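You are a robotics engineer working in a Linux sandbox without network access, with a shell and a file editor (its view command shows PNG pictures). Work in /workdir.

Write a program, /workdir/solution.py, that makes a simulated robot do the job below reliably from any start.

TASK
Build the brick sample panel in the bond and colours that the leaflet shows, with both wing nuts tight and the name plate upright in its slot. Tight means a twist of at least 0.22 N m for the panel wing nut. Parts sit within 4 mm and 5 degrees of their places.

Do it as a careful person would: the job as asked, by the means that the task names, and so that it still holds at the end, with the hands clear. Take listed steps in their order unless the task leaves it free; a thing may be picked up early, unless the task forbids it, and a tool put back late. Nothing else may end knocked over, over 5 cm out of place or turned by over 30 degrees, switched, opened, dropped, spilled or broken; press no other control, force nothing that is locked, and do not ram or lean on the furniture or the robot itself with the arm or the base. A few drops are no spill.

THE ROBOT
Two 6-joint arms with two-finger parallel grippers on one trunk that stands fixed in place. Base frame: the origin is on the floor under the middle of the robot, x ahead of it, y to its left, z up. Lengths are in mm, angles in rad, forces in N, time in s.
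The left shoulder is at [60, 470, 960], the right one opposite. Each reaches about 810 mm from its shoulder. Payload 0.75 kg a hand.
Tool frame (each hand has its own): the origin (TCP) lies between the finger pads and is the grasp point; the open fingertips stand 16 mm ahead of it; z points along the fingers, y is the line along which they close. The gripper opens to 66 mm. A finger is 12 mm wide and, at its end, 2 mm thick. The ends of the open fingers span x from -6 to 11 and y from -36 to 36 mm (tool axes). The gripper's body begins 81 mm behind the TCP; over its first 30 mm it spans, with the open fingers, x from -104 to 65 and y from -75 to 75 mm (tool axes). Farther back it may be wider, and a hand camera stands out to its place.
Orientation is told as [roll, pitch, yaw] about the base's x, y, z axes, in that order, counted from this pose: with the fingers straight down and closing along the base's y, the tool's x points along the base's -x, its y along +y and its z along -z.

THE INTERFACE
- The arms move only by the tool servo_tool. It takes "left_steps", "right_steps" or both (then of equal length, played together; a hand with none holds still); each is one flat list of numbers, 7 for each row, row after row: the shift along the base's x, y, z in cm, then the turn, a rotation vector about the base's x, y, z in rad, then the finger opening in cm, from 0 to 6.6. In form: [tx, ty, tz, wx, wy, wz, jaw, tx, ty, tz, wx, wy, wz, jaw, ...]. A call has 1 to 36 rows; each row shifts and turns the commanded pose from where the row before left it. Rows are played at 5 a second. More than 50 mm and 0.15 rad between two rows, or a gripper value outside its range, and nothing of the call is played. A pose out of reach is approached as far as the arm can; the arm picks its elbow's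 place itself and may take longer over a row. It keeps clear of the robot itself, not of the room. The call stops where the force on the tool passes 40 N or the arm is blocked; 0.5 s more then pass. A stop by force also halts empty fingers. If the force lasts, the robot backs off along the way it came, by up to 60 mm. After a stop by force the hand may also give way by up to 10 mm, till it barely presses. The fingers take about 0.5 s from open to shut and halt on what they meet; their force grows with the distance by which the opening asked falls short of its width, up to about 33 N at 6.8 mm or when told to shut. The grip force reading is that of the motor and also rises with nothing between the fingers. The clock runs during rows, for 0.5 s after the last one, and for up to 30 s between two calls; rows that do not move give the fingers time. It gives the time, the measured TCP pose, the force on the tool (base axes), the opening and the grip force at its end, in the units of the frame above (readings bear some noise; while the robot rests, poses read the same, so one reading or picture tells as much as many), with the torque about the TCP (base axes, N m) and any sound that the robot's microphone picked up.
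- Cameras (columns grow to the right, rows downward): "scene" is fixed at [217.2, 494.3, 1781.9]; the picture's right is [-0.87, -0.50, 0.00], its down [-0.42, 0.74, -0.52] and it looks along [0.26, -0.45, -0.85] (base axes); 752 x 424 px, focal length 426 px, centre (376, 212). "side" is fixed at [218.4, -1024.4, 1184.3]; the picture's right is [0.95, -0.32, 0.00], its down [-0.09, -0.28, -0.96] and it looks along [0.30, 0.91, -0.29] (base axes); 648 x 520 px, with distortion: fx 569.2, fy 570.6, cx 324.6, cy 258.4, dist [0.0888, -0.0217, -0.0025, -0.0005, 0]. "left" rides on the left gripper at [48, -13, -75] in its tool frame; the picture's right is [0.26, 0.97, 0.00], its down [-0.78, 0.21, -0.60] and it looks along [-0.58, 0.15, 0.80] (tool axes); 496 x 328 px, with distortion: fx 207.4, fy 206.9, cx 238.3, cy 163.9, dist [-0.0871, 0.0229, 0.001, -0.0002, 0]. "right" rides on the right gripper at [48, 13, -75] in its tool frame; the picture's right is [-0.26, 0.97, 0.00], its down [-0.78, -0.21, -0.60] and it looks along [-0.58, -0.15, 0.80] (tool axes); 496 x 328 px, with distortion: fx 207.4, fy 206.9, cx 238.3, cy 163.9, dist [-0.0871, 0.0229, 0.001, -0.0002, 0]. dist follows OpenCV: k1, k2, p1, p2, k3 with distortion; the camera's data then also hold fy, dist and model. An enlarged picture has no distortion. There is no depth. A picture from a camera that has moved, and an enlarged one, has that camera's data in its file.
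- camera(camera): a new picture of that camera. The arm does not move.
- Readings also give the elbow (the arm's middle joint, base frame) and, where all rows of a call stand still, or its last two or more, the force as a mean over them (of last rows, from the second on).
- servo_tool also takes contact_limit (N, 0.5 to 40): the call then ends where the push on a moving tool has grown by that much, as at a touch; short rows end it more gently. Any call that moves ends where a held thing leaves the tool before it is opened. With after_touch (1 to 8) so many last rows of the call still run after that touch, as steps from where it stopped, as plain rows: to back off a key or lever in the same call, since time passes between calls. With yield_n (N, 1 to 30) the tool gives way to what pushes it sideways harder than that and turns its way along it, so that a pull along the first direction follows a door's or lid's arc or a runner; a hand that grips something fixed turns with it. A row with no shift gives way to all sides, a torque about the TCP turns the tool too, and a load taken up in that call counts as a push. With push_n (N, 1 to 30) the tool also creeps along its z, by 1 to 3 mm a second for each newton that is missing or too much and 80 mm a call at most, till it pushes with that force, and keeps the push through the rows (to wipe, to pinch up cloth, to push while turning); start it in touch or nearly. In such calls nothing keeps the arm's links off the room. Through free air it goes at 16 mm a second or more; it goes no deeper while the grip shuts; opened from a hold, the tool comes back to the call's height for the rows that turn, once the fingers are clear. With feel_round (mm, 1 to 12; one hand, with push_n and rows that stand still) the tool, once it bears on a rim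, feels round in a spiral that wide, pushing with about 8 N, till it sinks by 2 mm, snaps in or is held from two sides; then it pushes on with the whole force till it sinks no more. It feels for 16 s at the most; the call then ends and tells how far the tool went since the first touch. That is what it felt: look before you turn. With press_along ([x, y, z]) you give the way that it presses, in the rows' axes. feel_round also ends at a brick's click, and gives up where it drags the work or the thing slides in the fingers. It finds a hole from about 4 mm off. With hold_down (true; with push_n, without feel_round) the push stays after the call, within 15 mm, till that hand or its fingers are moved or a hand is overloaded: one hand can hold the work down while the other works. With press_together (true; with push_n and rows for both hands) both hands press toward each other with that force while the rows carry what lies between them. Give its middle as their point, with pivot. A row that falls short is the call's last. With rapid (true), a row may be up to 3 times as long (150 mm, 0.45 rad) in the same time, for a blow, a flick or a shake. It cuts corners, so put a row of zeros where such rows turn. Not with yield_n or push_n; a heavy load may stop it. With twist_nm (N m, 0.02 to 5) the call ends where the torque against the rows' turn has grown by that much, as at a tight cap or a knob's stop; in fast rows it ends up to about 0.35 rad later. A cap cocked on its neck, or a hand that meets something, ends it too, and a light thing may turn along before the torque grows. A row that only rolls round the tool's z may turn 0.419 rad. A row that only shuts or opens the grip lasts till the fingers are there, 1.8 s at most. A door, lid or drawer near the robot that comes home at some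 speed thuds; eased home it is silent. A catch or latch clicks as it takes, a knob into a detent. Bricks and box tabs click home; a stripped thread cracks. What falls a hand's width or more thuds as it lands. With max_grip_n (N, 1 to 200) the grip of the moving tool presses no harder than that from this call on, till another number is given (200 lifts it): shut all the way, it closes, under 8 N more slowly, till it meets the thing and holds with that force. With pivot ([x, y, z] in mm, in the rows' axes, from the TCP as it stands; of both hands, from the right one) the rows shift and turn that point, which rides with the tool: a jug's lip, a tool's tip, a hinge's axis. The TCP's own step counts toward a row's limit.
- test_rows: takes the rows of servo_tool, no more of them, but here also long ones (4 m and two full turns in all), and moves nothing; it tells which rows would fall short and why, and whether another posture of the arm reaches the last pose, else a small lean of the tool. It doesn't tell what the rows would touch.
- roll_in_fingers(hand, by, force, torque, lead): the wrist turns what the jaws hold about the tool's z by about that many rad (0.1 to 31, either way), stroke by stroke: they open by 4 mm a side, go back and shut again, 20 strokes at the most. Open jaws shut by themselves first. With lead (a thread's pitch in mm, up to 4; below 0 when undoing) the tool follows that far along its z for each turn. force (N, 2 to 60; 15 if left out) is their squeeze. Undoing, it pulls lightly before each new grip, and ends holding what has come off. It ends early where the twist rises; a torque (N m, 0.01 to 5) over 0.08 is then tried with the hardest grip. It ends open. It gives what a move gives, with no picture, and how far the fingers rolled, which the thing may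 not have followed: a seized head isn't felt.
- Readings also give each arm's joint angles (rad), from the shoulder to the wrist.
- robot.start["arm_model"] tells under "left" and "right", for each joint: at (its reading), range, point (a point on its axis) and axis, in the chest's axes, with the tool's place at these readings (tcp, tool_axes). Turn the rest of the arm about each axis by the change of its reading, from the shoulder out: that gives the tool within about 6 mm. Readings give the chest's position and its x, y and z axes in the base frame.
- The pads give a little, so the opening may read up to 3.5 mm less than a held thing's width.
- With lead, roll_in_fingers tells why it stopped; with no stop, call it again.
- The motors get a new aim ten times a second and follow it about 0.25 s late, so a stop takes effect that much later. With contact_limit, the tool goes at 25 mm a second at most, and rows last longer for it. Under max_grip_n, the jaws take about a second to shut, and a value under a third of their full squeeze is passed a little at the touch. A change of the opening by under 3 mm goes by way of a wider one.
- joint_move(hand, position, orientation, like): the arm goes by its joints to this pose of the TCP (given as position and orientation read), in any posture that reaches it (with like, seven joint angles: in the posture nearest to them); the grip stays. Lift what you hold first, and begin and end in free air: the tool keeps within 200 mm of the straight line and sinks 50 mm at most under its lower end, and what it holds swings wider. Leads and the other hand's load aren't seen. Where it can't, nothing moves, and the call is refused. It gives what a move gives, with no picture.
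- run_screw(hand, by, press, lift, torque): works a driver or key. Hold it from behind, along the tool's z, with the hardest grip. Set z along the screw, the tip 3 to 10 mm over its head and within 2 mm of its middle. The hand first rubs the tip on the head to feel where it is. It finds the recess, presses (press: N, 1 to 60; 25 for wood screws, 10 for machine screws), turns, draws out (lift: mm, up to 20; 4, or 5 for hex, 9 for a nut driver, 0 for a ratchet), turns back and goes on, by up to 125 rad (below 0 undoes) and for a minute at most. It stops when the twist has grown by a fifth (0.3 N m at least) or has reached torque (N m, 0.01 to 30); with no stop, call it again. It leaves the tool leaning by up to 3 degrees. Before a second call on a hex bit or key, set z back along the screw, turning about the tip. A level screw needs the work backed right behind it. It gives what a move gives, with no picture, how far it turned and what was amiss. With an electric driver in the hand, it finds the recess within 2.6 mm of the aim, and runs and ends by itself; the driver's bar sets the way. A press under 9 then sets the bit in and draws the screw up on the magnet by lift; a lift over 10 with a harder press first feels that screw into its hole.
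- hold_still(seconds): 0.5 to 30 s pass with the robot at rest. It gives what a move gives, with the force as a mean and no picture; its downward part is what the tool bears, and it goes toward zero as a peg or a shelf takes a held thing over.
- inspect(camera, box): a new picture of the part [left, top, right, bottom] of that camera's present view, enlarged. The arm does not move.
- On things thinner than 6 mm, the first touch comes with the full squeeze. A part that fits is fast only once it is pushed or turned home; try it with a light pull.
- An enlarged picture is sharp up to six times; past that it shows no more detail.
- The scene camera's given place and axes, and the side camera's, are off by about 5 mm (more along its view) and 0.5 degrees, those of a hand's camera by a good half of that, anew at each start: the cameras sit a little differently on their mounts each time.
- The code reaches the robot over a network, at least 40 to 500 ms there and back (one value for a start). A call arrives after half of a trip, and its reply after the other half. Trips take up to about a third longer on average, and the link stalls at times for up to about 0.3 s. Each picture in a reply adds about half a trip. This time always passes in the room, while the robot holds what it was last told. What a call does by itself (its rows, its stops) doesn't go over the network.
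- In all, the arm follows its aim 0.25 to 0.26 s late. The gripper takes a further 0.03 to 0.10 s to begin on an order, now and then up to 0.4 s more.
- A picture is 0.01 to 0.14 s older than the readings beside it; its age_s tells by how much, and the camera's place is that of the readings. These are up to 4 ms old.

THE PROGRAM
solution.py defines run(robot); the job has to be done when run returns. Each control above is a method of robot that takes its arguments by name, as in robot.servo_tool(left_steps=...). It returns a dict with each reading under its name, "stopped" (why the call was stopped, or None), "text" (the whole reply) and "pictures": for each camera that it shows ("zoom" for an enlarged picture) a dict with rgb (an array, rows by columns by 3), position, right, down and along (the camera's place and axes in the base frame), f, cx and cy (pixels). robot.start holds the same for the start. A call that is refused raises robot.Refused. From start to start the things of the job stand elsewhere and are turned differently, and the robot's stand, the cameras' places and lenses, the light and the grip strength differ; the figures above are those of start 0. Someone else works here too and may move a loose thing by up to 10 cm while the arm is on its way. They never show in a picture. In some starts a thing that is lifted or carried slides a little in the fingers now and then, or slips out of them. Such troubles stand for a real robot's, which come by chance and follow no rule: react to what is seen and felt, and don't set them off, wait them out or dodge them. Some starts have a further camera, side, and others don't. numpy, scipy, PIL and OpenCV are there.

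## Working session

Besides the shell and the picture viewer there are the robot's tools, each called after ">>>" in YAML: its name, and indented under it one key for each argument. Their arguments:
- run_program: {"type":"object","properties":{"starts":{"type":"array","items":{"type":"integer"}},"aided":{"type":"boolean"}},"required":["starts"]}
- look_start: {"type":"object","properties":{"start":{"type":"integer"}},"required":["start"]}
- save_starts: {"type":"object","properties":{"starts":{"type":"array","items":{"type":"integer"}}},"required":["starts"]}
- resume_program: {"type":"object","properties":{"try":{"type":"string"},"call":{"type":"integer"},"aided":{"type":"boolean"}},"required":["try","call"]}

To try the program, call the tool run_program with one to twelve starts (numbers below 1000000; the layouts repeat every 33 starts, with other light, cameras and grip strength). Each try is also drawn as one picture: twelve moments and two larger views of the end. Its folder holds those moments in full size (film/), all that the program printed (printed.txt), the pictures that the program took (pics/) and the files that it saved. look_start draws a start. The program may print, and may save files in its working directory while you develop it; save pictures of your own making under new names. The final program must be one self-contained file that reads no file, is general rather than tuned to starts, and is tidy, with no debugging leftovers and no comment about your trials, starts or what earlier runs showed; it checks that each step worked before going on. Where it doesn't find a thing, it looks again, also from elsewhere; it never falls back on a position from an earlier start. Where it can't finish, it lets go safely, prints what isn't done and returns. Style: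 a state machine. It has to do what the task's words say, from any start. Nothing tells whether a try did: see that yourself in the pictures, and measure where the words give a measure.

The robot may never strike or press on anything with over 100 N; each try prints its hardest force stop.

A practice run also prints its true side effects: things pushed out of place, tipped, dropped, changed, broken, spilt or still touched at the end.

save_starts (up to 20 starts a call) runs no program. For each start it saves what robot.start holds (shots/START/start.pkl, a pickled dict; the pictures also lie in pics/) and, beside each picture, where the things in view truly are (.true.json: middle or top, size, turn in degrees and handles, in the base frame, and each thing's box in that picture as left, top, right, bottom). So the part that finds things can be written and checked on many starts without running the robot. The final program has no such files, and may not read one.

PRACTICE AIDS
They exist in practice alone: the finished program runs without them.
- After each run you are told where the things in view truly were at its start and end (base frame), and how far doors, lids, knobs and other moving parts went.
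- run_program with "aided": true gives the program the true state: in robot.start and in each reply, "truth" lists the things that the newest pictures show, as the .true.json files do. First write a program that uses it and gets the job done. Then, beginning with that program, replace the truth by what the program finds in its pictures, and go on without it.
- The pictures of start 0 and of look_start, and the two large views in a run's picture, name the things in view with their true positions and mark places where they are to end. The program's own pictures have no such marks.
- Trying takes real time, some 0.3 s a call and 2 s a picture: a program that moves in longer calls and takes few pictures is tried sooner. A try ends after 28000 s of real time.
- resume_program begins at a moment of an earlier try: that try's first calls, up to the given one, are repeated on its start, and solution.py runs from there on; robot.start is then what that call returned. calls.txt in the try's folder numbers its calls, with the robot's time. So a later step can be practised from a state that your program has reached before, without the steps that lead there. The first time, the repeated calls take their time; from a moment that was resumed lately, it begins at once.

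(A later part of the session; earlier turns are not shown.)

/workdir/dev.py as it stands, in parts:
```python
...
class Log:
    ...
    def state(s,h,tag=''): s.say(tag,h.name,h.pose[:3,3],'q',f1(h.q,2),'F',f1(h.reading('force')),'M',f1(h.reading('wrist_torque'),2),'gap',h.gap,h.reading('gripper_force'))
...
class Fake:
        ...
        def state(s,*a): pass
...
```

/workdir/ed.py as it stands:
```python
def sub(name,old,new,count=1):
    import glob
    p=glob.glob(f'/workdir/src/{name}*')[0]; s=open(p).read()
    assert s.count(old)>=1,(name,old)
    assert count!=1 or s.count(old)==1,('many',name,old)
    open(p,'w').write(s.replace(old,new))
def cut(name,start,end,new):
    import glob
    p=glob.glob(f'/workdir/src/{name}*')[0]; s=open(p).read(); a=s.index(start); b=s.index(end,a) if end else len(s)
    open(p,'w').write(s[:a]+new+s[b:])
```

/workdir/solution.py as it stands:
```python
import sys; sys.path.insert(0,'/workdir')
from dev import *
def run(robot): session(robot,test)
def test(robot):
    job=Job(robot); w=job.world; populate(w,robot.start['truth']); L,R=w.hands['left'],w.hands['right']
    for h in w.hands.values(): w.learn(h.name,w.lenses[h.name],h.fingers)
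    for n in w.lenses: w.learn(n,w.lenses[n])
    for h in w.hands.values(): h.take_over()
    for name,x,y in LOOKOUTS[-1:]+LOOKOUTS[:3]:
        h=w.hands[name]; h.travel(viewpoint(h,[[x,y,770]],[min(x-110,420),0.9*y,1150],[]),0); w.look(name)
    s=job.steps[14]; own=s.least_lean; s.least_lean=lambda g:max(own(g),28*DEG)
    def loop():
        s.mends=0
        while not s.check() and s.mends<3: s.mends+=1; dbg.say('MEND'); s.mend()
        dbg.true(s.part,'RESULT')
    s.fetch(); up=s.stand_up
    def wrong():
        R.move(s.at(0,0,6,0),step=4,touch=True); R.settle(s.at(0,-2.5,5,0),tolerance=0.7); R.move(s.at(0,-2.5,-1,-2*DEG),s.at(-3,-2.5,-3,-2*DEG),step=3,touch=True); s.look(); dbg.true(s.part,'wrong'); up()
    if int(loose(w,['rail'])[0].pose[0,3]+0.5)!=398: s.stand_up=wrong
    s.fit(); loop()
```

```bash
cd /workdir; cat sol_full.py; cat build.py
```

```text
import sys; sys.path.insert(0,'/workdir')
from dev import *
def run(robot): session(robot,test)
def test(robot): Job(robot).run()
"""src/*.py -> one formatted file without the logging hooks.  build.py [out]"""
import ast,glob,io,re,sys,textwrap,tokenize,collections
W=120; P=ast._Precedence
class Strip(ast.NodeTransformer):
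    def visit_Expr(s,n):
        v=n.value
        if isinstance(v,ast.Constant): v.value=' '.join(v.value.split())
        return None if isinstance(v,ast.Call) and isinstance(v.func,ast.Attribute) and getattr(v.func.value,'id','')=='dbg' else n
def names(n): return {ast.unparse(x) for x in ast.walk(n) if isinstance(x,(ast.Name,ast.Attribute))}
def split_assign(n):
    if isinstance(n,ast.Assign) and len(n.targets)==1 and isinstance(n.targets[0],ast.Tuple) and isinstance(n.value,ast.Tuple):
        T,V=n.targets[0].elts,n.value.elts
        if len(T)==len(V) and not any(isinstance(x,ast.Starred) for x in T+V) and all(isinstance(t,ast.Name) or len(T)<3 or not any(isinstance(c,ast.Call) for v in V for c in ast.walk(v)) for t in T):
            if all(isinstance(t,ast.Name) or not any(isinstance(c,ast.Call) for v in V[i+1:] for c in ast.walk(v)) for i,t in enumerate(T)) and not any(ast.unparse(t) in names(v) for i,t in enumerate(T) for v in V[i+1:]):
                return [ast.copy_location(ast.Assign([t],v),n) for t,v in zip(T,V)]
    return [n]
def tidy(node,depth=0):
    for field in ('body','orelse','finalbody','handlers'):
        body=getattr(node,field,None)
        if isinstance(body,list):
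            new=[]
            for n in body:
                tidy(n,depth+1); new+=split_assign(n) if isinstance(n,ast.Assign) and (depth==0 or len(ast.unparse(n))+4*depth>96) else [n]
            setattr(node,field,new)
class U(ast._Unparser):
    def visit_Return(s,n):
        if n.value: s.set_precedence(P.TUPLE,n.value)
        super().visit_Return(n)
    def visit_Assign(s,n):
        if isinstance(n.targets[0],ast.Tuple): s.set_precedence(P.TUPLE,n.value)
        super().visit_Assign(n)
    def visit_Call(s,n):
        if len(n.args)==1 and isinstance(n.args[0],ast.GeneratorExp) and not n.keywords:
            s.set_precedence(P.ATOM,n.func); s.traverse(n.func); s.traverse(n.args[0])
        else: super().visit_Call(n)
    def visit_BoolOp(s,n):
        op=s.boolops[n.op.__class__.__name__]; pr=s.boolop_precedence[op]
        with s.require_parens(pr,n):
            def one(v): s.set_precedence(P.NOT,v); s.traverse(v)
            s.interleave(lambda:s.write(f' {op} '),one,n.values)
def tokens(text):
    out=[]; skip=0
    for t in tokenize.generate_tokens(io.StringIO('('+text+')').readline):
        if t.type==tokenize.FSTRING_START:
            skip+=1
            if skip==1: a=t.start[1]-1
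        elif t.type==tokenize.FSTRING_END:
            skip-=1
            if skip==0: out.append(('str',a,t.end[1]-1))
        elif not skip and t.string.strip(): out.append((t.string,t.start[1]-1,t.end[1]-1))
    return out[1:-1]
def scan(text):
    """top-level break points by priority, and top-level bracket pairs"""
    d=0; breaks=collections.defaultdict(list); pairs=[]; toks=tokens(text); comp=False; lam=False; loop=False
    for i,(t,a,b) in enumerate(toks):
        if t in '([{' :
            if d==0: o=a
            d+=1
        elif t in ')]}':
            d-=1
            if d==0: pairs.append((o,a))
        elif d==0:
            spaced=text[a-1:a]==' ' and text[b:b+1]==' '
            if t=='lambda': lam=True
            elif t==':' and lam: lam=False
            elif lam: pass
            elif t=='for': comp=loop=True; breaks[0].append(a)
            elif t=='in' and loop: loop=False
            elif t=='if' and comp: breaks[0].append(a)
            elif t==',' and not loop: breaks[1].append(b)
            elif t=='else': breaks[2].append(a)
            elif t=='if': breaks[2.5].append(a)
            elif t=='or': breaks[3].append(a)
            elif t=='and': breaks[4].append(a)
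            elif t in ('<','>','<=','>=','==','!=') : breaks[5].append(a)
            elif t in ('|','&') and spaced: breaks[6].append(a)
            elif t in ('+','-') and spaced: breaks[7].append(a)
            elif t in ('*','/','@') and spaced: breaks[8].append(a)
    return breaks,pairs
def packed(text,ind):
    """the inside of a bracket"""
    if ind+len(text)<=W: return [' '*ind+text]
    breaks,_=scan(text.rstrip(','))
    if not breaks: return opened(text,ind)
    cuts=[0]+breaks[min(breaks)]+[len(text)]; lines=[]; cur=''
    for a,b in zip(cuts,cuts[1:]):
        if cur and ind+len((cur+text[a:b]).strip())>W: lines.append(cur.strip()); cur=''
        cur+=text[a:b]
    lines.append(cur.strip())
    return sum(([' '*ind+l] if ind+len(l)<=W else packed(l,ind) if len(lines)>1 and scan(l.rstrip(','))[0] and not l.startswith(('for ','if ','else ','or ','and ')) else opened(l,ind) for l in lines),[])
def opened(text,ind):
    _,pairs=scan(text); best=None
    for a,b in pairs:
        if b>a+1 and ind+a+1<=W and ind+len(text)-b<=W:
            lines=[' '*ind+text[:a+1]]+packed(text[a+1:b],ind+4)+[' '*ind+text[b:]]; key=(max(map(len,lines))>W,len(lines),a-b)
            if best is None or key<best[0]: best=key,lines
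    return best[1] if best else [' '*ind+text]
def fold(line):
    if len(line)<=W: return [line]
    text=line.lstrip(); ind=len(line)-len(text)
    if text.startswith('"""'): return textwrap.wrap(text,W,initial_indent=' '*ind,subsequent_indent=' '*ind)
    options=[opened(text,ind)]; m=re.match(r'(return|if|elif|while) ',text); start=m.end() if m else None
    if start is None:
        d=0
        for t,a,b in tokens(text):
            d+=(t in '([{')-(t in ')]}')
            if d==0 and t in ('=','+=','-=','&=','*='): start=b+1
    if start and not text.startswith(('def ','for ')):
        tail=':' if text.endswith(':') else ''; body=text[start:len(text)-len(tail)]; breaks=scan(body)[0]
        if breaks: options.insert(0 if min(breaks)<5 else 1,[' '*ind+text[:start]+'(']+packed(body,ind+4)+[' '*ind+')'+tail])
    return min(options,key=lambda lines:(max(map(len,lines))>W,len(lines)-1.5*(lines is options[0])))
def build():
    out=[]; whole=[]
    for f in sorted(glob.glob('/workdir/src/*.py')):
        src=open(f).read(); tree=Strip().visit(ast.parse(src)); tidy(tree); whole+=tree.body
        head=' '.join(l[2:] for l in src.split('\n') if l.startswith('# ')); last=None
        if head: out+=['','']+textwrap.wrap(head,W,initial_indent='# ',subsequent_indent='# ')+['']
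        for n in tree.body:
            big=isinstance(n,(ast.FunctionDef,ast.ClassDef))
            if isinstance(n,ast.Expr): out+=src[:src.index('"""',3)+3].split('\n')+['']; continue
            if big or last: out+=['','']
            if isinstance(n,ast.Import) and n.names[0].name=='cv2': out.append('')
            lines=U().visit(n).strip('\n').split('\n'); nested=[]
            for i,l in enumerate(lines):
                ind=len(l)-len(l.lstrip())
                if l and nested and ind<=nested[-1]:
                    while nested and ind<=nested[-1]: nested.pop()
                    if out[-1]: out.append('')
                if l.lstrip().startswith('def '): nested.append(ind)
                if not l and lines[i-1].endswith(':'): continue
                out+=fold(l)
            last=big
    text=re.sub(r'\n{4,}','\n\n\n','\n'.join(out))+'\n'
    def plain(t):
        for n in ast.walk(t):
            if isinstance(n,ast.Expr) and isinstance(n.value,ast.Constant): n.value.value=' '.join(n.value.value.split())
        return ast.dump(t)
    assert plain(ast.parse(text))==plain(ast.Module(whole,[])),'changed'
    assert 'dbg' not in text
    tree=ast.parse(text); used=collections.Counter(n.id if isinstance(n,ast.Name) else n.attr for n in ast.walk(tree) if isinstance(n,(ast.Name,ast.Attribute)) and isinstance(n.ctx,ast.Load))
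    for n in ast.walk(tree):
        if isinstance(n,(ast.FunctionDef,ast.ClassDef)) and not used[n.name] and n.name[:2]!='__': print('unused',n.name)
        if isinstance(n,(ast.Name,ast.Attribute)) and isinstance(n.ctx,ast.Store) and not used[k:=getattr(n,'id',None) or n.attr] and k!='_': print('unused',k)
        if isinstance(n,ast.FunctionDef):
            load={x.id for x in ast.walk(n) if isinstance(x,ast.Name) and isinstance(x.ctx,ast.Load)}
            for k in {x.id for x in ast.walk(n) if isinstance(x,ast.Name) and isinstance(x.ctx,ast.Store)}|{a.arg for a in n.args.args}:
                if k not in load|{'_','self'}: print('unused in',n.name,k)
    print(len(text.split('\n')),'lines; too long:',[i+1 for i,l in enumerate(text.split('\n')) if len(l)>W])
    return text
if __name__=='__main__': open(sys.argv[1] if len(sys.argv)>1 else '/workdir/clean.py','w').write(build())
```

```bash
cd /workdir; cat src/65_handling.py
```

```text
# Picking things up, putting them down and passing them on. A grip is the tool's pose in the thing's frame.
LIFT,BERTH=70.,11.
MASS={'full':0.42,'half':0.21,'rail':0.25,'plate':0.03,'nut':0.03}
FLAT={0:0,90*DEG:90*DEG}
SETTLES={'full':FLAT,'half':FLAT,'plate':FLAT,'rail':{0:0,70*DEG:0},'nut':{0:0,-18*DEG:0,NUT_FALLEN:NUT_FALLEN}}
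def top_grip(height,depth,tilt,camera_side,along=0.):
    """A grip that closes across a thing from above, tilted along it."""
    return tool_with(rx(tilt)@rz(-camera_side*np.pi/2)@DOWN,FINGERTIP,np.array([0,along,height-depth]))
def flat_grips(thing):
    """Grips across the height of a slip or plate that lies flat, beside its middle to leave room for the other hand."""
    below=inverse(on_table(thing.kind,ry(np.pi/2)))@place(0,0,TABLE_Z); thick=2*thing.shape.high[0]; along=25 if thing.kind=='plate' else 16
    return [below@top_grip(thick,min(thick+1-5.4*np.sin(tilt),15),-side*tilt,camera_side,side*along)
        for tilt in np.array([20,10,30,0,40])*DEG for side in (1,-1) for camera_side in (1,-1)]
def closing_axis(grip): return int(np.argmax(np.abs(grip[:3,1])*[2,1,1]))
def width_in(thing,grip): return (thing.shape.high-thing.shape.low)[closing_axis(grip)]
def skew_of(grip): return np.arccos(min(1,abs(grip[closing_axis(grip),1])))
def pad_cover(thing,grip):
    """The least and the greatest y, in the tool's frame, of what lies of a thing between the pads."""
    grid=np.meshgrid(*(np.linspace(a,b,int((b-a)/1.5)+2) for a,b in zip(thing.shape.low,thing.shape.high)),sparse=True)
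    x,y,z=(sum(row[axis]*grid[axis] for axis in range(3))+row[3] for row in inverse(grip)[:3])
    covered=y[(z<TIP_Z+2)&(np.abs(x-FINGERTIP[0])<7.4+0.17*(TIP_Z-z))]
    return (covered.min(),covered.max()) if len(covered) else (0.,0.)
def jaw_for(thing,grip):
    if skew_of(grip)<4*DEG: return min(OPEN,width_in(thing,grip)+14)
    return min(OPEN,2*np.abs(pad_cover(thing,grip)).max()+8)
def pad_doubt(grip,shift,turn):
    """The doubt of a held thing that may have slid along the pads and turned on them by so much."""
    across=np.arange(3)==closing_axis(grip)
    return doubt_of(np.where(across,0.3,shift),np.where(across,turn,0.7))
def shut_on(hand,thing,grip):
    """Shuts the fingers on a thing, which rides with the hand from now on; the pads square it up as far as friction lets them."""
    hand.grip(0); dbg.state(hand,'shut')
    width,skew=width_in(thing,grip),skew_of(grip)
    if not 0.85*width-2<hand.gap<(width+20*np.sin(skew))/np.cos(skew)+2.5: raise Trouble(f'the {thing.kind} is not between the fingers')
    local=inverse(hand.pose)@thing.pose; normal=local[:3,closing_axis(grip)]*np.sign(local[1,closing_axis(grip)])
    turn=unit(np.cross(normal,EY))*np.arccos(min(1,normal[1])); poses=[]
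    far_edge=apply(local,thing.shape.high*[1,0,1]+apply(grip,FINGERTIP)*EY)
    for part in np.linspace(1,0,1 if skew<4*DEG or width<5 else 2+int(skew/(8*DEG))):
        held=turned(local,rotation(part*turn),far_edge)
        poses.append(shifted(held,-np.mean(pad_cover(thing,inverse(held)))*EY))
    thing.put(hand.pose@poses[0],pad_doubt(grip,1.2+10*skew,1.2),hand); hand.load=MASS[family(thing.kind)]
    return poses
def let_go(hand,pose,doubt,parent=None):
    hand.held.put(pose,doubt,parent); hand.load=0.
def room_to_pick(hand,thing,pose,grip,lift=LIFT):
    T=pose@grip; return hand.room_at([T,back(T,30),back(T,60),shifted(T,lift*EZ)],jaw_for(thing,grip),[thing],berth=BERTH)
def rated_grips(hand,thing,pose,grips):
    """Those of the grips in which a thing can be picked up from a pose, with their costs; the best first."""
    rooms=[room_to_pick(hand,thing,pose,grip) for grip in grips]
    return sorted([(0.5*rank-min(room,2),grip) for rank,(room,grip) in enumerate(zip(rooms,grips)) if room>-4],key=lambda rated:rated[0])
def skew_grip(hand,thing):
    """For a thing that is too far or too hemmed in for a square grip: the least skew one that hooks its far top edge, or None."""
    high,mass=thing.shape.high,MASS[family(thing.kind)]; aside=min(high[1]-6,15/mass)
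    def grip_of(v,camera_side):
        tilt,tip,twist,along=v; R=rz(twist)@ry(-tip)@top_grip(0,0,tilt,camera_side)[:3,:3]
        grip=tool_with(R,FINGERTIP-(8+max(0,high[2]/8-10*tip))*EZ,high*[1,0,1]+along*EY)
        return grip@frame(p=np.mean(pad_cover(thing,grip))*EY)
    def cost(v,camera_side):
        grip=grip_of(v,camera_side); T=thing.pose@grip; beyond=norm(back(T,WRIST_TO_TCP)[:3,3]-shoulder(hand.side))-592
        room=hand.room_at([T,back(T,35)],jaw_for(thing,grip),[thing],0.3,BERTH) if beyond<8 else -np.inf
        return 0.1*np.arccos(abs(grip[0,1]))/DEG+0.05*mass*abs(v[3])+0.1*abs(v[0])+0.2*max(0,beyond)-np.clip(room,-30,4)
    limits=[(-1.1,1.1),(0,0.95),np.array([-1,1])*min(0.5,26/high[1]),(-aside,aside)]
    found=[(differential_evolution(cost,limits,(side,),maxiter=22,popsize=9,seed=1,polish=False),side) for side in (1,-1)]
    best,side=min(found,key=lambda result:result[0].fun); dbg.say('skew',best.x*[57,57,57,1],side,best.fun)
    return grip_of(best.x,side) if best.fun<8 else None
def pick(hand,thing,grip,way_out=()):
    """Picks a thing up; way_out holds shifts that first free it from where it sits."""
    world=hand.world
    def target(distance=0): return back(thing.pose@grip,distance)
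    make_room(hand,[target(),target(80)]); dbg.say('pick',thing.kind,hand.name,thing.pose[:3,3],'z',grip[:3,2],'skew',skew_of(grip)/DEG)
    hand.travel(target(60),jaw_for(thing,grip)); confirm(hand,thing); dbg.true(thing,'seen')
    hand.move(target(30),step=25); world.look(hand.name); hand.settle(target(30),tolerance=1.2)
    hand.move(target(),step=15); hand.settle(target(),tolerance=1.5,tries=1); dbg.say('miss',difference(target(),hand.pose)[:3])
    was,parent=thing.pose,thing.parent; poses=shut_on(hand,thing,grip)
    if way_out and hand.move(*(shifted(hand.pose,shift) for shift in way_out),step=4,touch=True):
        let_go(hand,was,doubt_of(0.5,(0.3,4,0.4)),parent)
        raise Trouble(f'the {thing.kind} sticks')
    if way_out: dbg.state(hand,'out')
    for _ in range(3):
        why=hand.move(lifted(hand) if skew_of(grip)<25*DEG else back(hand.pose,60),step=20,touch=len(poses)>1)
        if not why: break
    else: raise Trouble(why)
    if len(poses)>1:
        views={hand.name:world.picture(hand.name),'scene':world.picture('scene',middle_of(thing),2*thing.shape.high[1]+80)}
        world.locate(thing,[hand.pose@pose for pose in poses],doubt_of((2,2,4),4),views); dbg.true(thing,'skew held'); dbg.say('skew',skew_of(inverse(thing.local))/DEG,thing.match)
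def lifted(hand):
    """The tool's pose straight above, or a little nearer where the arm would be stretched too far."""
    toward=unit((shoulder(hand.side)-hand.pose[:3,3])*[1,1,0])
    poses=[shifted(hand.pose,LIFT*EZ+nearer*toward) for nearer in range(0,30,3)]
    return next((T for T in poses if (q:=hand.joints_for(T)) is not None and hand.allows(q,JOINT_MARGIN/2)),poses[-1])
def confirm(hand,thing):
    """Makes sure, from the hand that hovers over it and if need be from the scene camera, that a thing still is where it was.
    A thing that a survey has found again at the same place is believed."""
    world,was=hand.world,middle_of(thing); view=world.picture(hand.name); reach=dict(full=100,half=60,plate=30,nut=12,rail=0)[family(thing.kind)]
    world.locate(thing,likenesses(thing.kind,thing.pose,reach),lying(1.5,0.7,thing.pose),{hand.name:view})
    if resize(world,hand.name,view,thing) or norm(middle_of(thing)-was)>25: raise Trouble(f'the {thing.kind} is not as it was seen')
    hue=hue_of(view,hand.camera.pose,world.scene(),world.things.index(thing)); dbg.say('confirm',thing.match,hue)
    if thing.match>(0.15 if hue in (None,hue_due(thing.kind)) else 0.3): return
    world.look('scene',middle_of(thing),2*thing.shape.high[1]+80); dbg.say('second look',thing.match)
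    if (thing.match or 0)<0.33 and not any(norm(was-spot)<12 for spot in world.missed):
        world.things.remove(thing); world.missed.append(was)
        raise Trouble(f'the {thing.kind} is not where it was')
def room_for(planes,thing,pose):
    """The room between a thing in this pose and the solids with these planes."""
    balls=thing.shape.balls; outside=(planes[:,:,:3]@apply(pose,balls[:,:3]).T+planes[:,:,3:]).max(1)
    return (outside-balls[:,3]).min()
def settled(thing,pose):
    """Where a thing comes to rest that is let go on the table in this pose; SETTLES gives its tilts before and after."""
    tilts=SETTLES[family(thing.kind)]; tilt=max(tilts,key=lambda tilt:ry(tilt)[2]@pose[2,:3])
    return on_table(thing.kind,rz(yaw_of(pose) if tilts[tilt] else wrap(yaw_of(pose),np.pi))@ry(tilts[tilt]),apply(pose,thing.shape.middle))
def free_spots(hand,thing,grip):
    """Poses in which a thing in this grip can be let go on the table, clear of all others: first upright and between the arms."""
    world=hand.world; planes=world.obstacles([thing,world.table]); edge=apply(world.table.pose,world.table.shape.low)[0]
    balls,jaw=hand.body.shape.balls,jaw_for(thing,grip)
    for tilt,turn,yaw in itertools.product(SETTLES[family(thing.kind)],(0,0.5,-0.5,1,-1,1.5,-1.5),(0,np.pi)):
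        rest=on_table(thing.kind,rz(yaw+turn)@ry(tilt))
        if (apply(rest@grip,balls[:,:3])[:,2]-balls[:,3]).min()<TABLE_Z-2: continue
        places=itertools.product(edge+np.arange(20+apply(rest,thing.shape.corners)[:,0].max(),270,10),range(-400,401,40))
        for x,y in sorted(places,key=lambda at:np.hypot(at[0]-400,at[1])):
            spot=shifted(rest,(x,y,0)); T=spot@grip
            if room_for(planes,thing,spot)>14 and hand.room_at([T,back(T,50),shifted(T,40*EZ)],jaw,[thing],berth=BERTH)>-2: yield spot
def spot_for(hand,thing,grip,suits=lambda pose:True):
    """One of the first free spots, from which the thing comes to rest in a pose that suits; None if there is none."""
    return next((spot for spot in itertools.islice(free_spots(hand,thing,grip),50) if suits(settled(thing,spot))),None)
def put_down(hand,spot=None):
    """Puts the held thing down on this spot, or on any free one."""
    world,thing=hand.world,hand.held
    if spot is None: spot=spot_for(hand,thing,inverse(thing.local))
    if spot is None: raise Trouble(f'there is no place to put the {thing.kind} down')
    def at(height): return shifted(spot,height*EZ)@inverse(thing.local)
    make_room(hand,[at(0),at(80)]); hand.travel(at(25),step=25); thing.loosen(pad_doubt(inverse(thing.local),2,2))
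    world.look(hand.name); world.look('scene',spot[:3,3],1.2*thing.shape.high[1]*2+100); dbg.true(thing,'to put')
    hand.settle(at(12),tolerance=1.5,tries=2); hand.move(at(2),at(-2.5),step=6,touch=True)
    jaw,rest=jaw_for(thing,inverse(thing.local)),settled(thing,thing.pose); let_go(hand,rest,lying(2,1,rest))
    hand.grip(jaw); hand.move(back(hand.pose,50),step=20,touch=True); world.look(hand.name); dbg.true(thing,'put')
def fetch(hand,things,grips,any_grips):
    """Gets one of the things into a hand in one of the grips. If none lies right for that, one is first set down where it does."""
    def suits(pose): return rated_grips(hand,thing,pose,grips)
    for tries_left in (3,2,1,0):
        ways=[(*rated,thing) for thing in things for rated in rated_grips(hand,thing,thing.pose,grips)]
        if ways:
            _,grip,thing=min(ways,key=lambda way:way[0])
            pick(hand,thing,grip)
            return thing
        if tries_left:
            giver,thing,grip=way_to_bring(hand,things,grips,any_grips); pick(giver,thing,grip)
            put_down(giver,spot_for(giver,thing,inverse(thing.local),suits))
            if giver is not hand: giver.travel(home(giver))
    raise Trouble(f'no {things[0].kind} comes within reach of the {hand.name} hand')
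def way_to_bring(taker,things,grips,any_grips):
    """A hand, one of the things and a grip with which it can be brought to a free spot, best to one from which the taker gets it."""
    pairs=sorted(itertools.product((taker,taker.other),things),key=lambda pair:norm(pair[1].pose[:3,3]-shoulder(pair[0].side))); ways=[]
    for hand,thing in pairs:
        for _,grip in rated_grips(hand,thing,thing.pose,any_grips(hand))[:12]:
            if spot_for(hand,thing,grip,functools.partial(rated_grips,taker,thing,grips=grips)) is not None: return hand,thing,grip
            ways.append((hand,thing,grip))
    for way in ways:
        if spot_for(*way) is not None: return way
    for hand,thing in pairs[:2]:
        grip=skew_grip(hand,thing) if stands(thing.pose) else None
        if grip is not None: return hand,thing,grip
    raise Trouble(f'no {things[0].kind} can be reached')
def way_to_draw(giver,thing,grips):
    """The shifts, sideways if need be and toward the robot, after which the giver can pick a thing up in one of the grips."""
    planes=giver.world.obstacles([thing,giver.world.table]); least=min(5,room_for(planes,thing,thing.pose)-1)
    R,asides=(thing.pose[:3,:3],[0]) if thing.kind=='rail' else (np.eye(3),[0,40,-40,80,-80,130,-130])
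    for aside in asides:
        if any(room_for(planes,thing,shifted(thing.pose,y*EY))<least for y in np.linspace(0,aside,5)): continue
        for distance in range(30,171,15):
            if room_for(planes,thing,shifted(thing.pose,R@[-distance,aside,0]))<least: break
            if rated_grips(giver,thing,settled(thing,shifted(thing.pose,R@[20-distance,aside,0])),grips): return [aside*EY]*bool(aside)+[R@[-distance,aside,0]]
    return []
def draw_near(giver,thing,grips):
    """Draws a rail or a thing that lies flat over the table, by a fingertip on its middle, unless the giver can pick it up as it lies."""
    world,rail=giver.world,thing.kind=='rail'; top,press=(LIP+WEB,3) if rail else (2*thing.shape.high[0],9)
    shifts=[] if rated_grips(giver,thing,thing.pose,grips) else way_to_draw(giver,thing,grips)
    if not shifts: return
    def at(shift,x,z): return tool_with(pointing(0.7*azimuth_to(hand,middle_of(thing)),lean),[TIP_X1,0,TIP_Z],np.r_[middle_of(thing)[:2],TABLE_Z+top]+shift+[x,0,z])
    for hand,lean in itertools.product((giver,giver.other),np.arange(25,51,5)*DEG):
        if hand.room_at([at(0,3,40),at(0,3,3),*(at(shift,-9,3) for shift in shifts),at(shifts[-1],0,40)],0,[thing],berth=BERTH)>3: break
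    else: return
    make_room(hand,[at(0,3,40),at(shifts[-1],0,40)]); hand.travel(at(0,3,40),0); confirm(hand,thing); hand.settle(at(0,3,12),tolerance=1.5,tries=2); dbg.say('pick','DRAW',hand.name,np.array(shifts),lean/DEG)
    hand.move(at(0,3,-press),*(at(shift,-9,-press) for shift in shifts),at(shifts[-1],-6,0),step=12,touch=True); dbg.state(hand,'drawn'); hand.move(at(shifts[-1],0,40),step=15)
    corners=[thing.pose]+[settled(thing,shifted(thing.pose,shift-9*EX*(not rail))) for shift in shifts]
    poses=corners[-1:]+[pose for start,end in zip(corners,corners[1:]) for pose in between(end,start,5,1)]; thing.put(poses[0],lying(2,1,poses[0]))
    views={hand.name:world.picture(hand.name),'scene':world.picture('scene',middle_of(thing),max(200,2*thing.shape.high[1]))}
    world.locate(thing,poses,lying(3,2 if rail else 6,poses[0]),views); dbg.true(thing,'drawn')
def meeting(giver,thing,given,grips):
    """A pose between the arms in which the giver can show a thing, and one of the grips in which the other hand can take it there."""
    taker=giver.other
    for x,z,lean in itertools.product((450,410,370),(850,900,950),(-15*DEG,0)):
        spot=frame(ry(lean),(x,0,z)); T=spot@given
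        if giver.room_at([T,back(T,60)],jaw_for(thing,given),[thing])<10: continue
        shown=giver.filling(jaw_for(thing,given),True)(giver.joints_for(T))
        for grip in grips:
            T,jaw=spot@grip,jaw_for(thing,grip)+12
            if taker.room_at([T,back(T,110)],jaw,[thing])>10 and room_between(taker.filling(jaw)(taker.joints_for(T)),shown)>4: return spot,grip
    return None
def pass_on(giver,grips):
    """Gets what the giver holds into the other hand, in one of the grips."""
    way=meeting(giver,giver.held,inverse(giver.held.local),grips)
    if way is None: raise Trouble(f'the {giver.held.kind} cannot be passed on')
    dbg.say('meeting',way[0][:3,3],way[0][0,2],way[1][:3,2]); hand_over(giver,*way)
def pick_flat(hand,thing,grips):
    """Picks up a thing that lies flat, so that it can be turned up and passed on in one of the grips."""
    own=[grip for grip in flat_grips(thing) if meeting(hand,thing,grip,grips)]
    nearer=hand if middle_of(thing)[1]*hand.side>-40 else hand.other
    draw_near(nearer,thing,flat_grips(thing)); fetch(hand,[thing],own,lambda hand:flat_grips(thing))
def hand_over(giver,spot,grip):
    """The giver shows what it holds at the pose spot, and the other hand takes it in this grip."""
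    world,taker,thing=giver.world,giver.other,giver.held; given=inverse(thing.local)
    def target(distance=0): return back(thing.pose@grip,distance)
    jaw=jaw_for(thing,grip)+12; taker.travel(back(spot@grip,110),jaw); giver.travel(spot@given); taker.move(target(70)); thing.loosen(pad_doubt(given,2,1.5))
    world.look(giver.name); world.look(taker.name); world.look('scene',middle_of(thing),2*thing.shape.high[1]+60); dbg.true(thing,'shown')
    taker.move(target(35)); world.look(taker.name); taker.settle(target(35),tolerance=1.2)
    taker.move(target(),step=15); taker.settle(target(),tolerance=1.5,tries=2); dbg.say('miss',difference(target(),taker.pose)[:3]); world.look(giver.name)
    shut_on(taker,thing,grip); giver.load=0.; thing.loosen(doubt_of(0.5,1.2))
    giver.grip(min(OPEN,jaw_for(thing,given)+5)); giver.move(back(giver.pose,60),step=20); world.look(giver.name); world.look(taker.name); dbg.true(thing,'taken')
```

```bash
cd /workdir; python3 - <<'E'
from ed import *
sub('65',"    if way_out: dbg.state(hand,'out')\n","")
E
python3 build.py; cp sol_full.py solution.py
```

```text
3523 lines; too long: []
```

>>> run_program:
  starts: [132,134,138,141]
  aided: true

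```text
start 132: the program ran to its end; ended at 2110 s after 974 calls; force stops 0; side effects: none; picture: runs/064_start132/film.png
truly, at the start (base frame, mm): brick slip middle [410.0, 321.0, 768.0], turned -96.0 degrees; brick slip middle [454.0, -444.0, 768.0], turned -91.0 degrees; joint rail middle [402.0, -55.0, 746.0], turned -94.0 degrees; half brick slip middle [565.0, 264.0, 768.0], turned -80.0 degrees; brick slip middle [391.0, -412.0, 768.0], turned -91.0 degrees; half brick slip middle [745.0, 181.0, 768.0], turned -124.0 degrees; joint rail middle [460.0, -60.0, 746.0], turned -90.0 degrees; brick slip middle [509.0, 304.0, 768.0], turned -94.0 degrees; brick slip middle [508.0, -458.0, 768.0], turned -85.0 degrees; joint rail middle [508.0, -60.0, 746.0], turned -90.0 degrees; half brick slip middle [566.0, -327.0, 768.0], turned -87.0 degrees; brick slip middle [461.0, 323.0, 768.0], turned -93.0 degrees; half brick slip middle [626.0, -386.0, 768.0], turned -85.0 degrees; joint rail middle [568.0, -29.0, 746.0], turned -91.0 degrees; name plate middle [690.0, 275.0, 768.0], turned -90.0 degrees; panel wing nut middle [590.0, -514.0, 751.0], turned -119.0 degrees
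truly, at the end (base frame, mm): brick slip middle [670.0, 43.0, 782.0], turned -90.0 degrees; brick slip middle [670.0, -163.0, 908.0], turned -90.0 degrees; joint rail middle [670.0, -61.0, 814.0], turned -90.0 degrees; half brick slip middle [670.0, 94.0, 845.0], turned -90.0 degrees; brick slip middle [670.0, -60.0, 845.0], turned -90.0 degrees; half brick slip middle [670.0, -214.0, 845.0], turned -90.0 degrees; joint rail middle [670.0, -61.0, 877.0], turned -90.0 degrees; brick slip middle [670.0, 43.0, 908.0], turned -90.0 degrees; brick slip middle [670.0, -163.0, 782.0], turned -90.0 degrees; joint rail middle [670.0, -61.0, 940.0], turned -90.0 degrees; half brick slip middle [671.0, 94.0, 971.0], turned -90.0 degrees; brick slip middle [671.0, -60.0, 971.0], turned -90.0 degrees; half brick slip middle [670.0, -214.0, 971.0], turned -90.0 degrees; joint rail middle [671.0, -59.0, 1003.0], turned -90.0 degrees; name plate middle [622.0, -61.0, 768.0], turned -90.0 degrees; panel wing nut middle [670.0, -269.0, 1017.0], turned 174.0 degrees
Trouble: the rail has left the fingers
Trouble: the left hand cannot reach a pose
Trouble: the half buff has left the fingers
Trouble: the wing nut does not go on its rod

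start 134: the program ran to its end; ended at 1735 s after 891 calls; force stops 1, the hardest at 40 N; side effects: none; picture: runs/064_start134/film.png
truly, at the start (base frame, mm): brick slip middle [352.0, 398.0, 768.0], turned -87.0 degrees; brick slip middle [416.0, -374.0, 768.0], turned -92.0 degrees; joint rail middle [338.0, 28.0, 746.0], turned -91.0 degrees; half brick slip middle [525.0, 315.0, 768.0], turned -90.0 degrees; brick slip middle [338.0, -399.0, 768.0], turned -90.0 degrees; half brick slip middle [686.0, 216.0, 768.0], turned -94.0 degrees; joint rail middle [419.0, -7.0, 746.0], turned -91.0 degrees; brick slip middle [481.0, 333.0, 768.0], turned -91.0 degrees; brick slip middle [477.0, -387.0, 768.0], turned -93.0 degrees; joint rail middle [464.0, -10.0, 746.0], turned -90.0 degrees; half brick slip middle [538.0, -305.0, 768.0], turned -96.0 degrees; brick slip middle [443.0, 384.0, 768.0], turned -91.0 degrees; half brick slip middle [600.0, -342.0, 768.0], turned -78.0 degrees; joint rail middle [536.0, 22.0, 746.0], turned -88.0 degrees; name plate middle [640.0, 325.0, 768.0], turned -90.0 degrees; panel wing nut middle [608.0, -483.0, 751.0], turned -102.0 degrees
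truly, at the end (base frame, mm): brick slip middle [620.0, 92.0, 782.0], turned -90.0 degrees; brick slip middle [620.0, -113.0, 908.0], turned -90.0 degrees; joint rail middle [620.0, -10.0, 814.0], turned -90.0 degrees; half brick slip middle [621.0, 144.0, 845.0], turned -90.0 degrees; brick slip middle [621.0, -10.0, 845.0], turned -90.0 degrees; half brick slip middle [621.0, -163.0, 845.0], turned -90.0 degrees; joint rail middle [620.0, -11.0, 877.0], turned -90.0 degrees; brick slip middle [620.0, 93.0, 908.0], turned -90.0 degrees; brick slip middle [620.0, -113.0, 782.0], turned -90.0 degrees; joint rail middle [620.0, -11.0, 940.0], turned -90.0 degrees; half brick slip middle [620.0, 144.0, 971.0], turned -90.0 degrees; brick slip middle [621.0, -9.0, 971.0], turned -90.0 degrees; half brick slip middle [620.0, -164.0, 971.0], turned -90.0 degrees; joint rail middle [621.0, -10.0, 1003.0], turned -90.0 degrees; name plate middle [572.0, -11.0, 768.0], turned -90.0 degrees; panel wing nut middle [620.0, -219.0, 1017.0], turned 163.0 degrees

start 138: the program ran to its end; ended at 873 s after 576 calls; force stops 0; side effects: none; picture: runs/064_start138/film.png
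truly, at the start (base frame, mm): brick slip middle [354.0, 350.0, 768.0], turned -92.0 degrees; brick slip middle [415.0, -368.0, 768.0], turned -89.0 degrees; joint rail middle [347.0, -78.0, 746.0], turned -87.0 degrees; half brick slip middle [541.0, 322.0, 768.0], turned -91.0 degrees; brick slip middle [364.0, -420.0, 768.0], turned -90.0 degrees; half brick slip middle [684.0, 206.0, 768.0], turned -75.0 degrees; joint rail middle [413.0, -14.0, 746.0], turned -91.0 degrees; brick slip middle [484.0, 402.0, 768.0], turned -89.0 degrees; brick slip middle [472.0, -391.0, 768.0], turned -91.0 degrees; joint rail middle [464.0, 5.0, 746.0], turned -89.0 degrees; half brick slip middle [518.0, -340.0, 768.0], turned -96.0 degrees; brick slip middle [439.0, 397.0, 768.0], turned -93.0 degrees; half brick slip middle [570.0, -308.0, 768.0], turned -82.0 degrees; joint rail middle [512.0, -42.0, 746.0], turned -90.0 degrees; name plate middle [640.0, 325.0, 768.0], turned -90.0 degrees; panel wing nut middle [523.0, -464.0, 751.0], turned -116.0 degrees
truly, at the end (base frame, mm): brick slip middle [620.0, 93.0, 782.0], turned -90.0 degrees; brick slip middle [620.0, -113.0, 782.0], turned -90.0 degrees; joint rail middle [619.0, -11.0, 814.0], turned -90.0 degrees; half brick slip middle [620.0, 144.0, 845.0], turned -90.0 degrees; brick slip middle [620.0, -10.0, 845.0], turned -90.0 degrees; half brick slip middle [620.0, -164.0, 845.0], turned -90.0 degrees; joint rail middle [620.0, -11.0, 877.0], turned -90.0 degrees; brick slip middle [620.0, 93.0, 908.0], turned -90.0 degrees; brick slip middle [620.0, -113.0, 908.0], turned -90.0 degrees; joint rail middle [620.0, -11.0, 940.0], turned -90.0 degrees; half brick slip middle [619.0, 144.0, 971.0], turned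 -90.0 degrees; brick slip middle [620.0, -9.0, 971.0], turned -90.0 degrees; half brick slip middle [620.0, -164.0, 971.0], turned -90.0 degrees; joint rail middle [620.0, -11.0, 1003.0], turned -90.0 degrees; name plate middle [640.0, 325.0, 768.0], turned -90.0 degrees; panel wing nut middle [523.0, -464.0, 751.0], turned -116.0 degrees
Trouble: no plate is found
Trouble: no plate is found
Trouble: no plate is found
Trouble: no plate is found
Trouble: no plate is found
Trouble: no plate is found
Trouble: no plate is found
Trouble: no plate is found
Not done: the name plate
Not done: the right wing nut
Not done: the left wing nut

start 141: the program ran to its end; ended at 1569 s after 807 calls; force stops 2, the hardest at 40 N; side effects: none; picture: runs/064_start141/film.png
truly, at the start (base frame, mm): brick slip middle [366.0, 401.0, 768.0], turned -87.0 degrees; brick slip middle [419.0, -396.0, 768.0], turned -82.0 degrees; joint rail middle [351.0, 47.0, 746.0], turned -91.0 degrees; half brick slip middle [525.0, 315.0, 768.0], turned -90.0 degrees; brick slip middle [330.0, -381.0, 768.0], turned -89.0 degrees; half brick slip middle [602.0, 290.0, 768.0], turned -93.0 degrees; joint rail middle [411.0, -13.0, 746.0], turned -89.0 degrees; brick slip middle [487.0, 338.0, 768.0], turned -91.0 degrees; brick slip middle [472.0, -361.0, 768.0], turned -90.0 degrees; joint rail middle [468.0, -7.0, 746.0], turned -89.0 degrees; half brick slip middle [534.0, -333.0, 768.0], turned -88.0 degrees; brick slip middle [436.0, 379.0, 768.0], turned -82.0 degrees; half brick slip middle [585.0, -340.0, 768.0], turned -95.0 degrees; joint rail middle [542.0, 13.0, 746.0], turned -91.0 degrees; name plate middle [640.0, 325.0, 768.0], turned -90.0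 degrees; panel wing nut middle [614.0, -434.0, 751.0], turned -105.0 degrees
truly, at the end (base frame, mm): brick slip middle [620.0, 92.0, 782.0], turned -90.0 degrees; brick slip middle [620.0, -113.0, 908.0], turned -90.0 degrees; joint rail middle [620.0, -11.0, 814.0], turned -90.0 degrees; half brick slip middle [620.0, -164.0, 845.0], turned -90.0 degrees; brick slip middle [620.0, -10.0, 845.0], turned -90.0 degrees; half brick slip middle [620.0, 144.0, 845.0], turned -90.0 degrees; joint rail middle [620.0, -11.0, 877.0], turned -90.0 degrees; brick slip middle [620.0, 93.0, 908.0], turned -90.0 degrees; brick slip middle [620.0, -113.0, 782.0], turned -90.0 degrees; joint rail middle [620.0, -11.0, 940.0], turned -90.0 degrees; half brick slip middle [621.0, 144.0, 971.0], turned -90.0 degrees; brick slip middle [621.0, -9.0, 971.0], turned -90.0 degrees; half brick slip middle [620.0, -164.0, 971.0], turned -90.0 degrees; joint rail middle [621.0, -10.0, 1003.0], turned -90.0 degrees; name plate middle [572.0, -11.0, 768.0], turned -90.0 degrees; panel wing nut middle [620.0, -219.0, 1017.0], turned -171.0 degrees
Trouble: the right hand has met something
```

```bash
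cd /workdir; cat src/62_survey.py; ./lo 064_start138 0 40 200 | head -80
```

```text
# Finding the things of the job, at the start and whenever one is not where it was
STOCK=collections.Counter(('base','leaflet','plate','nut','nut')+('rail',)*len(COURSES)+sum(COURSES,()))
LOOKOUTS=(('left',440,350),('left',620,290),('right',560,-120),('right',440,-370),('right',600,-370),('left',460,50))
Find=collections.namedtuple('Find','score votes model kind pose')
LARGE=('base','leaflet')
MODELS=(['base'],['rail'],['leaflet'],['full buff','half buff'],['plate in holder'],['plate'],['nut'])
def missing(world): return STOCK-collections.Counter(thing.kind for thing in world.things)
def family(kind): return kind.split()[0]
def hue_due(kind): return dict(base='grey',leaflet='grey',rail='grey',plate='yellow',nut='yellow').get(family(kind),kind.split()[-1])
def falls(kind):
    """The axes with which a thing may come to rest when it falls over: flat or propped on an edge, a nut on its side."""
    if kind=='nut': return [ry(NUT_FALLEN)]+[ry(-np.pi/2)@rz(roll*DEG) for roll in (0,-16,16)]
    return [ry(tilt*DEG) for tilt in (90,73,107)]*(kind=='plate' or family(kind) in ('full','half'))
def resting_poses(kind,fallen):
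    """The poses in which a thing may rest on the table, as at the base frame's origin."""
    rests=[(np.eye(3),0.6 if kind in LARGE else np.pi/2)]*(fallen or kind!='plate')+[(R,np.pi if kind=='nut' else np.pi/2) for R in falls(kind)*fallen]
    return [on_table(kind,rz(yaw)@R) for R,most in rests for yaw in np.linspace(-most,most,int(2*most*shape_of(kind).high[1]/4.5)+1,endpoint=False)]
def within(thing,point,axes=slice(3)):
    at=apply(inverse(thing.pose),point); return ((at>thing.shape.low)&(at<thing.shape.high))[axes].all()
def has_room(world,shape,pose):
    """Whether a model in this pose would be on the table and hardly reach into the known things."""
    middle,spared=apply(pose,shape.middle),[thing for thing in world.things if thing.kind in ('table','holder')]
    if not within(world.table,pose[:3,3],slice(2)): return False
    if not len(shape.balls): return True
    if any(within(thing,middle) for thing in world.things if thing not in spared): return False
    planes=world.obstacles(spared); outside=(planes[:,:,:3]@apply(pose,shape.balls[:,:3]).T+planes[:,:,3:]).max(1)
    return (shape.balls[:,3]-outside).max()<6
def search_in(world,name,view):
    """A search of as much of the table as a picture shows, or None if that is next to nothing."""
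    eye=world.cameras[name].pose; grid=apply(world.table.pose,np.mgrid[-360:200:20,-600:601:20,0:1].reshape(3,-1).T)
    grid=grid[view.inside(view.project(eye,grid))&((grid-eye[:3,3])@eye[:3,2]>0),:2]
    return Search(view,eye,grid.min(0),grid.max(0)) if len(grid)>=20 else None
def slides(pose,reach):
    """A pose, and others up to reach from it along the thing's length, where only its ends tell them apart."""
    return [pose@place(0,y,0) for y in sorted(np.arange(-(reach//6),reach//6+1)*6,key=abs)]
def likenesses(kind,pose,reach):
    """The slides of a pose and, for a fallen thing, the other ways in which it may lie there."""
    middle=apply(pose,shape_of(kind).middle)
    return slides(pose,reach)+[on_table(kind,rz(yaw_of(pose))@R,middle) for R in falls(kind) if not stands(pose)]
def resize(world,name,view,thing):
    """Takes a slip to be of the other size if a picture speaks clearly for that, and tells whether it does."""
    size,_,colour=thing.kind.partition(' '); other=('half ' if size=='full' else 'full ')+colour
    if other not in STOCK: return False
    number,scene=world.things.index(thing),world.scene()
    def rate(kind,pose):
        scene[number]=shape_of(kind),pose
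        return agreement(view,world.cameras[name].pose,scene,number,lying(2,1.5,pose))
    (own,_,_),(score,match,pose)=(max((rate(kind,pose) for pose in slides(thing.pose,60)),key=lambda rated:rated[0]) for kind in (thing.kind,other))
    dbg.say('size',thing.kind,own,score,match)
    if score<max(own,0)+1.5 or match<0.35: return False
    thing.kind,thing.match=other,match; thing.put(pose,lying(3,1.5,pose)); dbg.say('RESIZED',other,pose[:3,3])
    return True
def loose(world,kinds):
    """The things of these kinds that are neither built in nor held."""
    holders=[thing for thing in world.things if thing.kind=='holder']
    return [thing for thing in world.things if thing.kind in kinds and thing is not world.base and (thing.parent is None or thing.parent in holders)]

class Sight:
    """A picture of a survey, with the arms as they stood when it was taken."""
    def __init__(self,world,name,view):
        self.name,self.view,self.camera,self.hand=name,view,world.cameras[name],world.hands.get(name)
        self.q=self.hand and self.hand.q
        self.arms=[(part.shape,inverse(self.viewpoint())@part.pose) for hand in world.hands.values() for part in hand.parts()]
    def viewpoint(self): return self.hand.pose_at(self.q)@self.camera.local if self.hand else self.camera.pose
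    def stage(self,things):
        """Takes note of the camera's pose, of the scene and of the edges of these things, as they are known now."""
        self.eye=self.viewpoint(); self.scene=[(thing.shape,thing.pose) for thing in things]+[(shape,self.eye@pose) for shape,pose in self.arms]
        self.taken=Pieces(self.view,self.eye,self.scene,range(len(self.scene)))
    def hue(self,shape,pose): return hue_of(self.view,self.eye,[(shape,pose)]+self.scene,0)
    def verdict(self,shape,pose): return agreement(self.view,self.eye,[(shape,pose)]+self.scene,0,lying(2.5,120/shape.high[1],pose),self.taken)

class Survey:
    """Looks over the table with the scene camera, and then with the hands' cameras till two pictures vouch for each thing.
    A thing that is in doubt has to win its place again, against all that the newest picture suggests."""
    def __init__(self,world): self.world,self.sights,self.doubted,self.first=world,[],[],world.base not in world.things
    def run(self):
        world,lookouts=self.world,list(LOOKOUTS)
        for name in ('right','left'): world.hands[name].travel(parked(world.hands[name]),0)
        self.review('scene',world.mosaic(list(itertools.product((310,830),(-570,530),(TABLE_Z,TABLE_Z+60))),1.3))
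        while lookouts and (self.first or missing(world) or self.unsure()):
            if not self.first: lookouts.sort(key=self.remoteness)
            name,x,y=lookouts.pop(0); hand=world.hands[name]; points=[[x+dx,y+dy,TABLE_Z+30] for dx in (-130,0,130) for dy in (-130,0,130)]
            if self.first and not lookouts:
                for thing in loose(world,set(STOCK)-set(LARGE)): thing.votes=0
            hand.travel(viewpoint(hand,points,[min(x-110,420),0.9*y,1150],[],4),0); self.review(name,world.picture(name))
        for thing in self.doubted:
            if missing(world)[thing.kind] and has_room(world,thing.shape,thing.pose) and sum(sight.verdict(thing.shape,thing.pose)[0] for sight in self.sights)>-1: world.things.append(thing); dbg.say('KEPT',thing.kind,thing.pose[:3,3])
        dbg.say('missing',dict(missing(world)),[thing.kind for thing in self.unsure()])
        if world.base not in world.things: raise Trouble("the panel's base is not found")
    def unsure(self): return [thing for thing in self.world.things if thing.votes<2 and (self.first or thing in loose(self.world,STOCK))]
    def remoteness(self,lookout): return min((math.dist(lookout[1:],thing.pose[:2,3]) for thing in self.unsure()+self.doubted),default=0)
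    def review(self,name,view):
        """Learns from a picture, and searches it for the things that are missing or in doubt."""
        world,least=self.world,0.25 if name=='scene' else 0.38
        if world.learn(name,view,least_quality=least)<least and name!='scene' and world.base is not None: return
        self.sights.append(Sight(world,name,view))
        for thing in loose(world,STOCK):
            if thing.match is not None and (resize(world,name,view,thing) or thing.match<0.27): thing.votes=0; dbg.say('doubtful',thing.kind,thing.pose[:3,3],thing.match)
        self.doubted[:0]=self.unsure(); world.things=[thing for thing in world.things if thing not in self.doubted]
        self.stage(); search=search_in(world,name,view) if missing(world) else None
        found=[thing for models in MODELS for thing in self.spot(models,search)]
        if found: world.learn(name,view,found)
    def wanted(self,model): return family(model) in map(family,missing(self.world)) and resting_poses(model,not self.first)
    def spot(self,models,search):
        """Fills the gaps in the stock with the likeliest places of these models, and yields the things that are new."""
        finds=[]
        for model in filter(self.wanted,models):
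            poses=search.candidates(shape_of(model),self.wanted(model),80) if search else []
            poses=[find.pose for pose in poses if (find:=self.rate(model,pose,-1)).score>0]
            poses+=[(thing.parent or thing).pose for thing in self.doubted if family(thing.kind)==family(model)]
            finds+=[self.rate(model,pose) for pose in poses]
        while finds:=sorted((find for find in finds if find.score>2 and self.wanted(find.model)),key=lambda find:find.score):
            find=finds.pop(); find=self.rate(find.model,find.pose)
            if find.score<=2 or finds and find.score<0.9*finds[-1].score: finds.append(find); continue
            poses=likenesses(find.model,find.pose,min(72,shape_of(find.model).high[1]))
            yield from self.take_in(max(find,*(self.rate(model,pose) for model in filter(self.wanted,models) for pose in poses),key=lambda find:find.score))
            self.stage()
    def stage(self):
        for sight in self.sights: sight.stage(self.world.things)
    def rate(self,model,pose,since=0):
        """The missing thing that a model near a pose would be; a picture speaks for a part only if it shows the right hue."""
        if not has_room(self.world,shape_of(model),pose): return Find(0,0,model,None,pose)
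        sights=self.sights[since:]; hues=[hue_due(model) if model in LARGE else sight.hue(shape_of(model),pose) for sight in sights]
        kinds=[kind for kind in missing(self.world) if family(kind)==family(model) and hue_due(kind) in hues]
        if not kinds: return Find(0,0,model,None,pose)
        kind=max(kinds,key=lambda kind:hues.count(hue_due(kind))); verdicts=[sight.verdict(shape_of(kind if ' ' in kind else model),pose) for sight in sights]
        scores=[score if hue==hue_due(kind) else min(score,0) for (score,_,_),hue in zip(verdicts,hues)]
        votes=sum(score>1.5 and match>0.3 for score,(_,match,_) in zip(scores,verdicts)); dbg.rated(kind,pose,verdicts,hues)
        return Find(sum(scores)*(votes>0)-8*(model in LARGE),votes,model,kind,verdicts[np.argmax(scores)][2])
    def take_in(self,find):
        """Adds a find to the known things, as the doubted thing that it bears out or else as new things, which are returned."""
        world,sight,(_,votes,model,kind,pose)=self.world,self.sights[-1],find
        for thing in self.doubted:
            if thing.kind==kind and norm(difference((thing.parent or thing).pose,pose)*np.repeat([1,thing.shape.high[1]],3))<7:
                self.doubted.remove(thing); world.things.append(thing); thing.votes=votes; dbg.say('again',kind,pose[:3,3],yaw_of(pose)/DEG,find.score,votes)
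                return []
        things=[world.add_seen(kind if ' ' in kind else model,pose,sight.name,sight.view)]; dbg.say('found',kind,pose[:3,3],yaw_of(pose)/DEG,find.score,votes)
        if model=='plate in holder':
            world.things=[thing for thing in world.things if thing.kind!='holder']; things[0].kind='holder'
            things.append(world.add(kind,frame(p=HOLDER_FLOOR*EZ),doubt_of((0.4,0.7,0.2),(0.1,1,0.4)),things[0]))
        if model=='base': world.base=world.table.parent=things[0]; world.table.offset=np.eye(4)
        things[-1].votes=votes
        return thingssed: -e expression #1, char 5: invalid usage of line address 0
```

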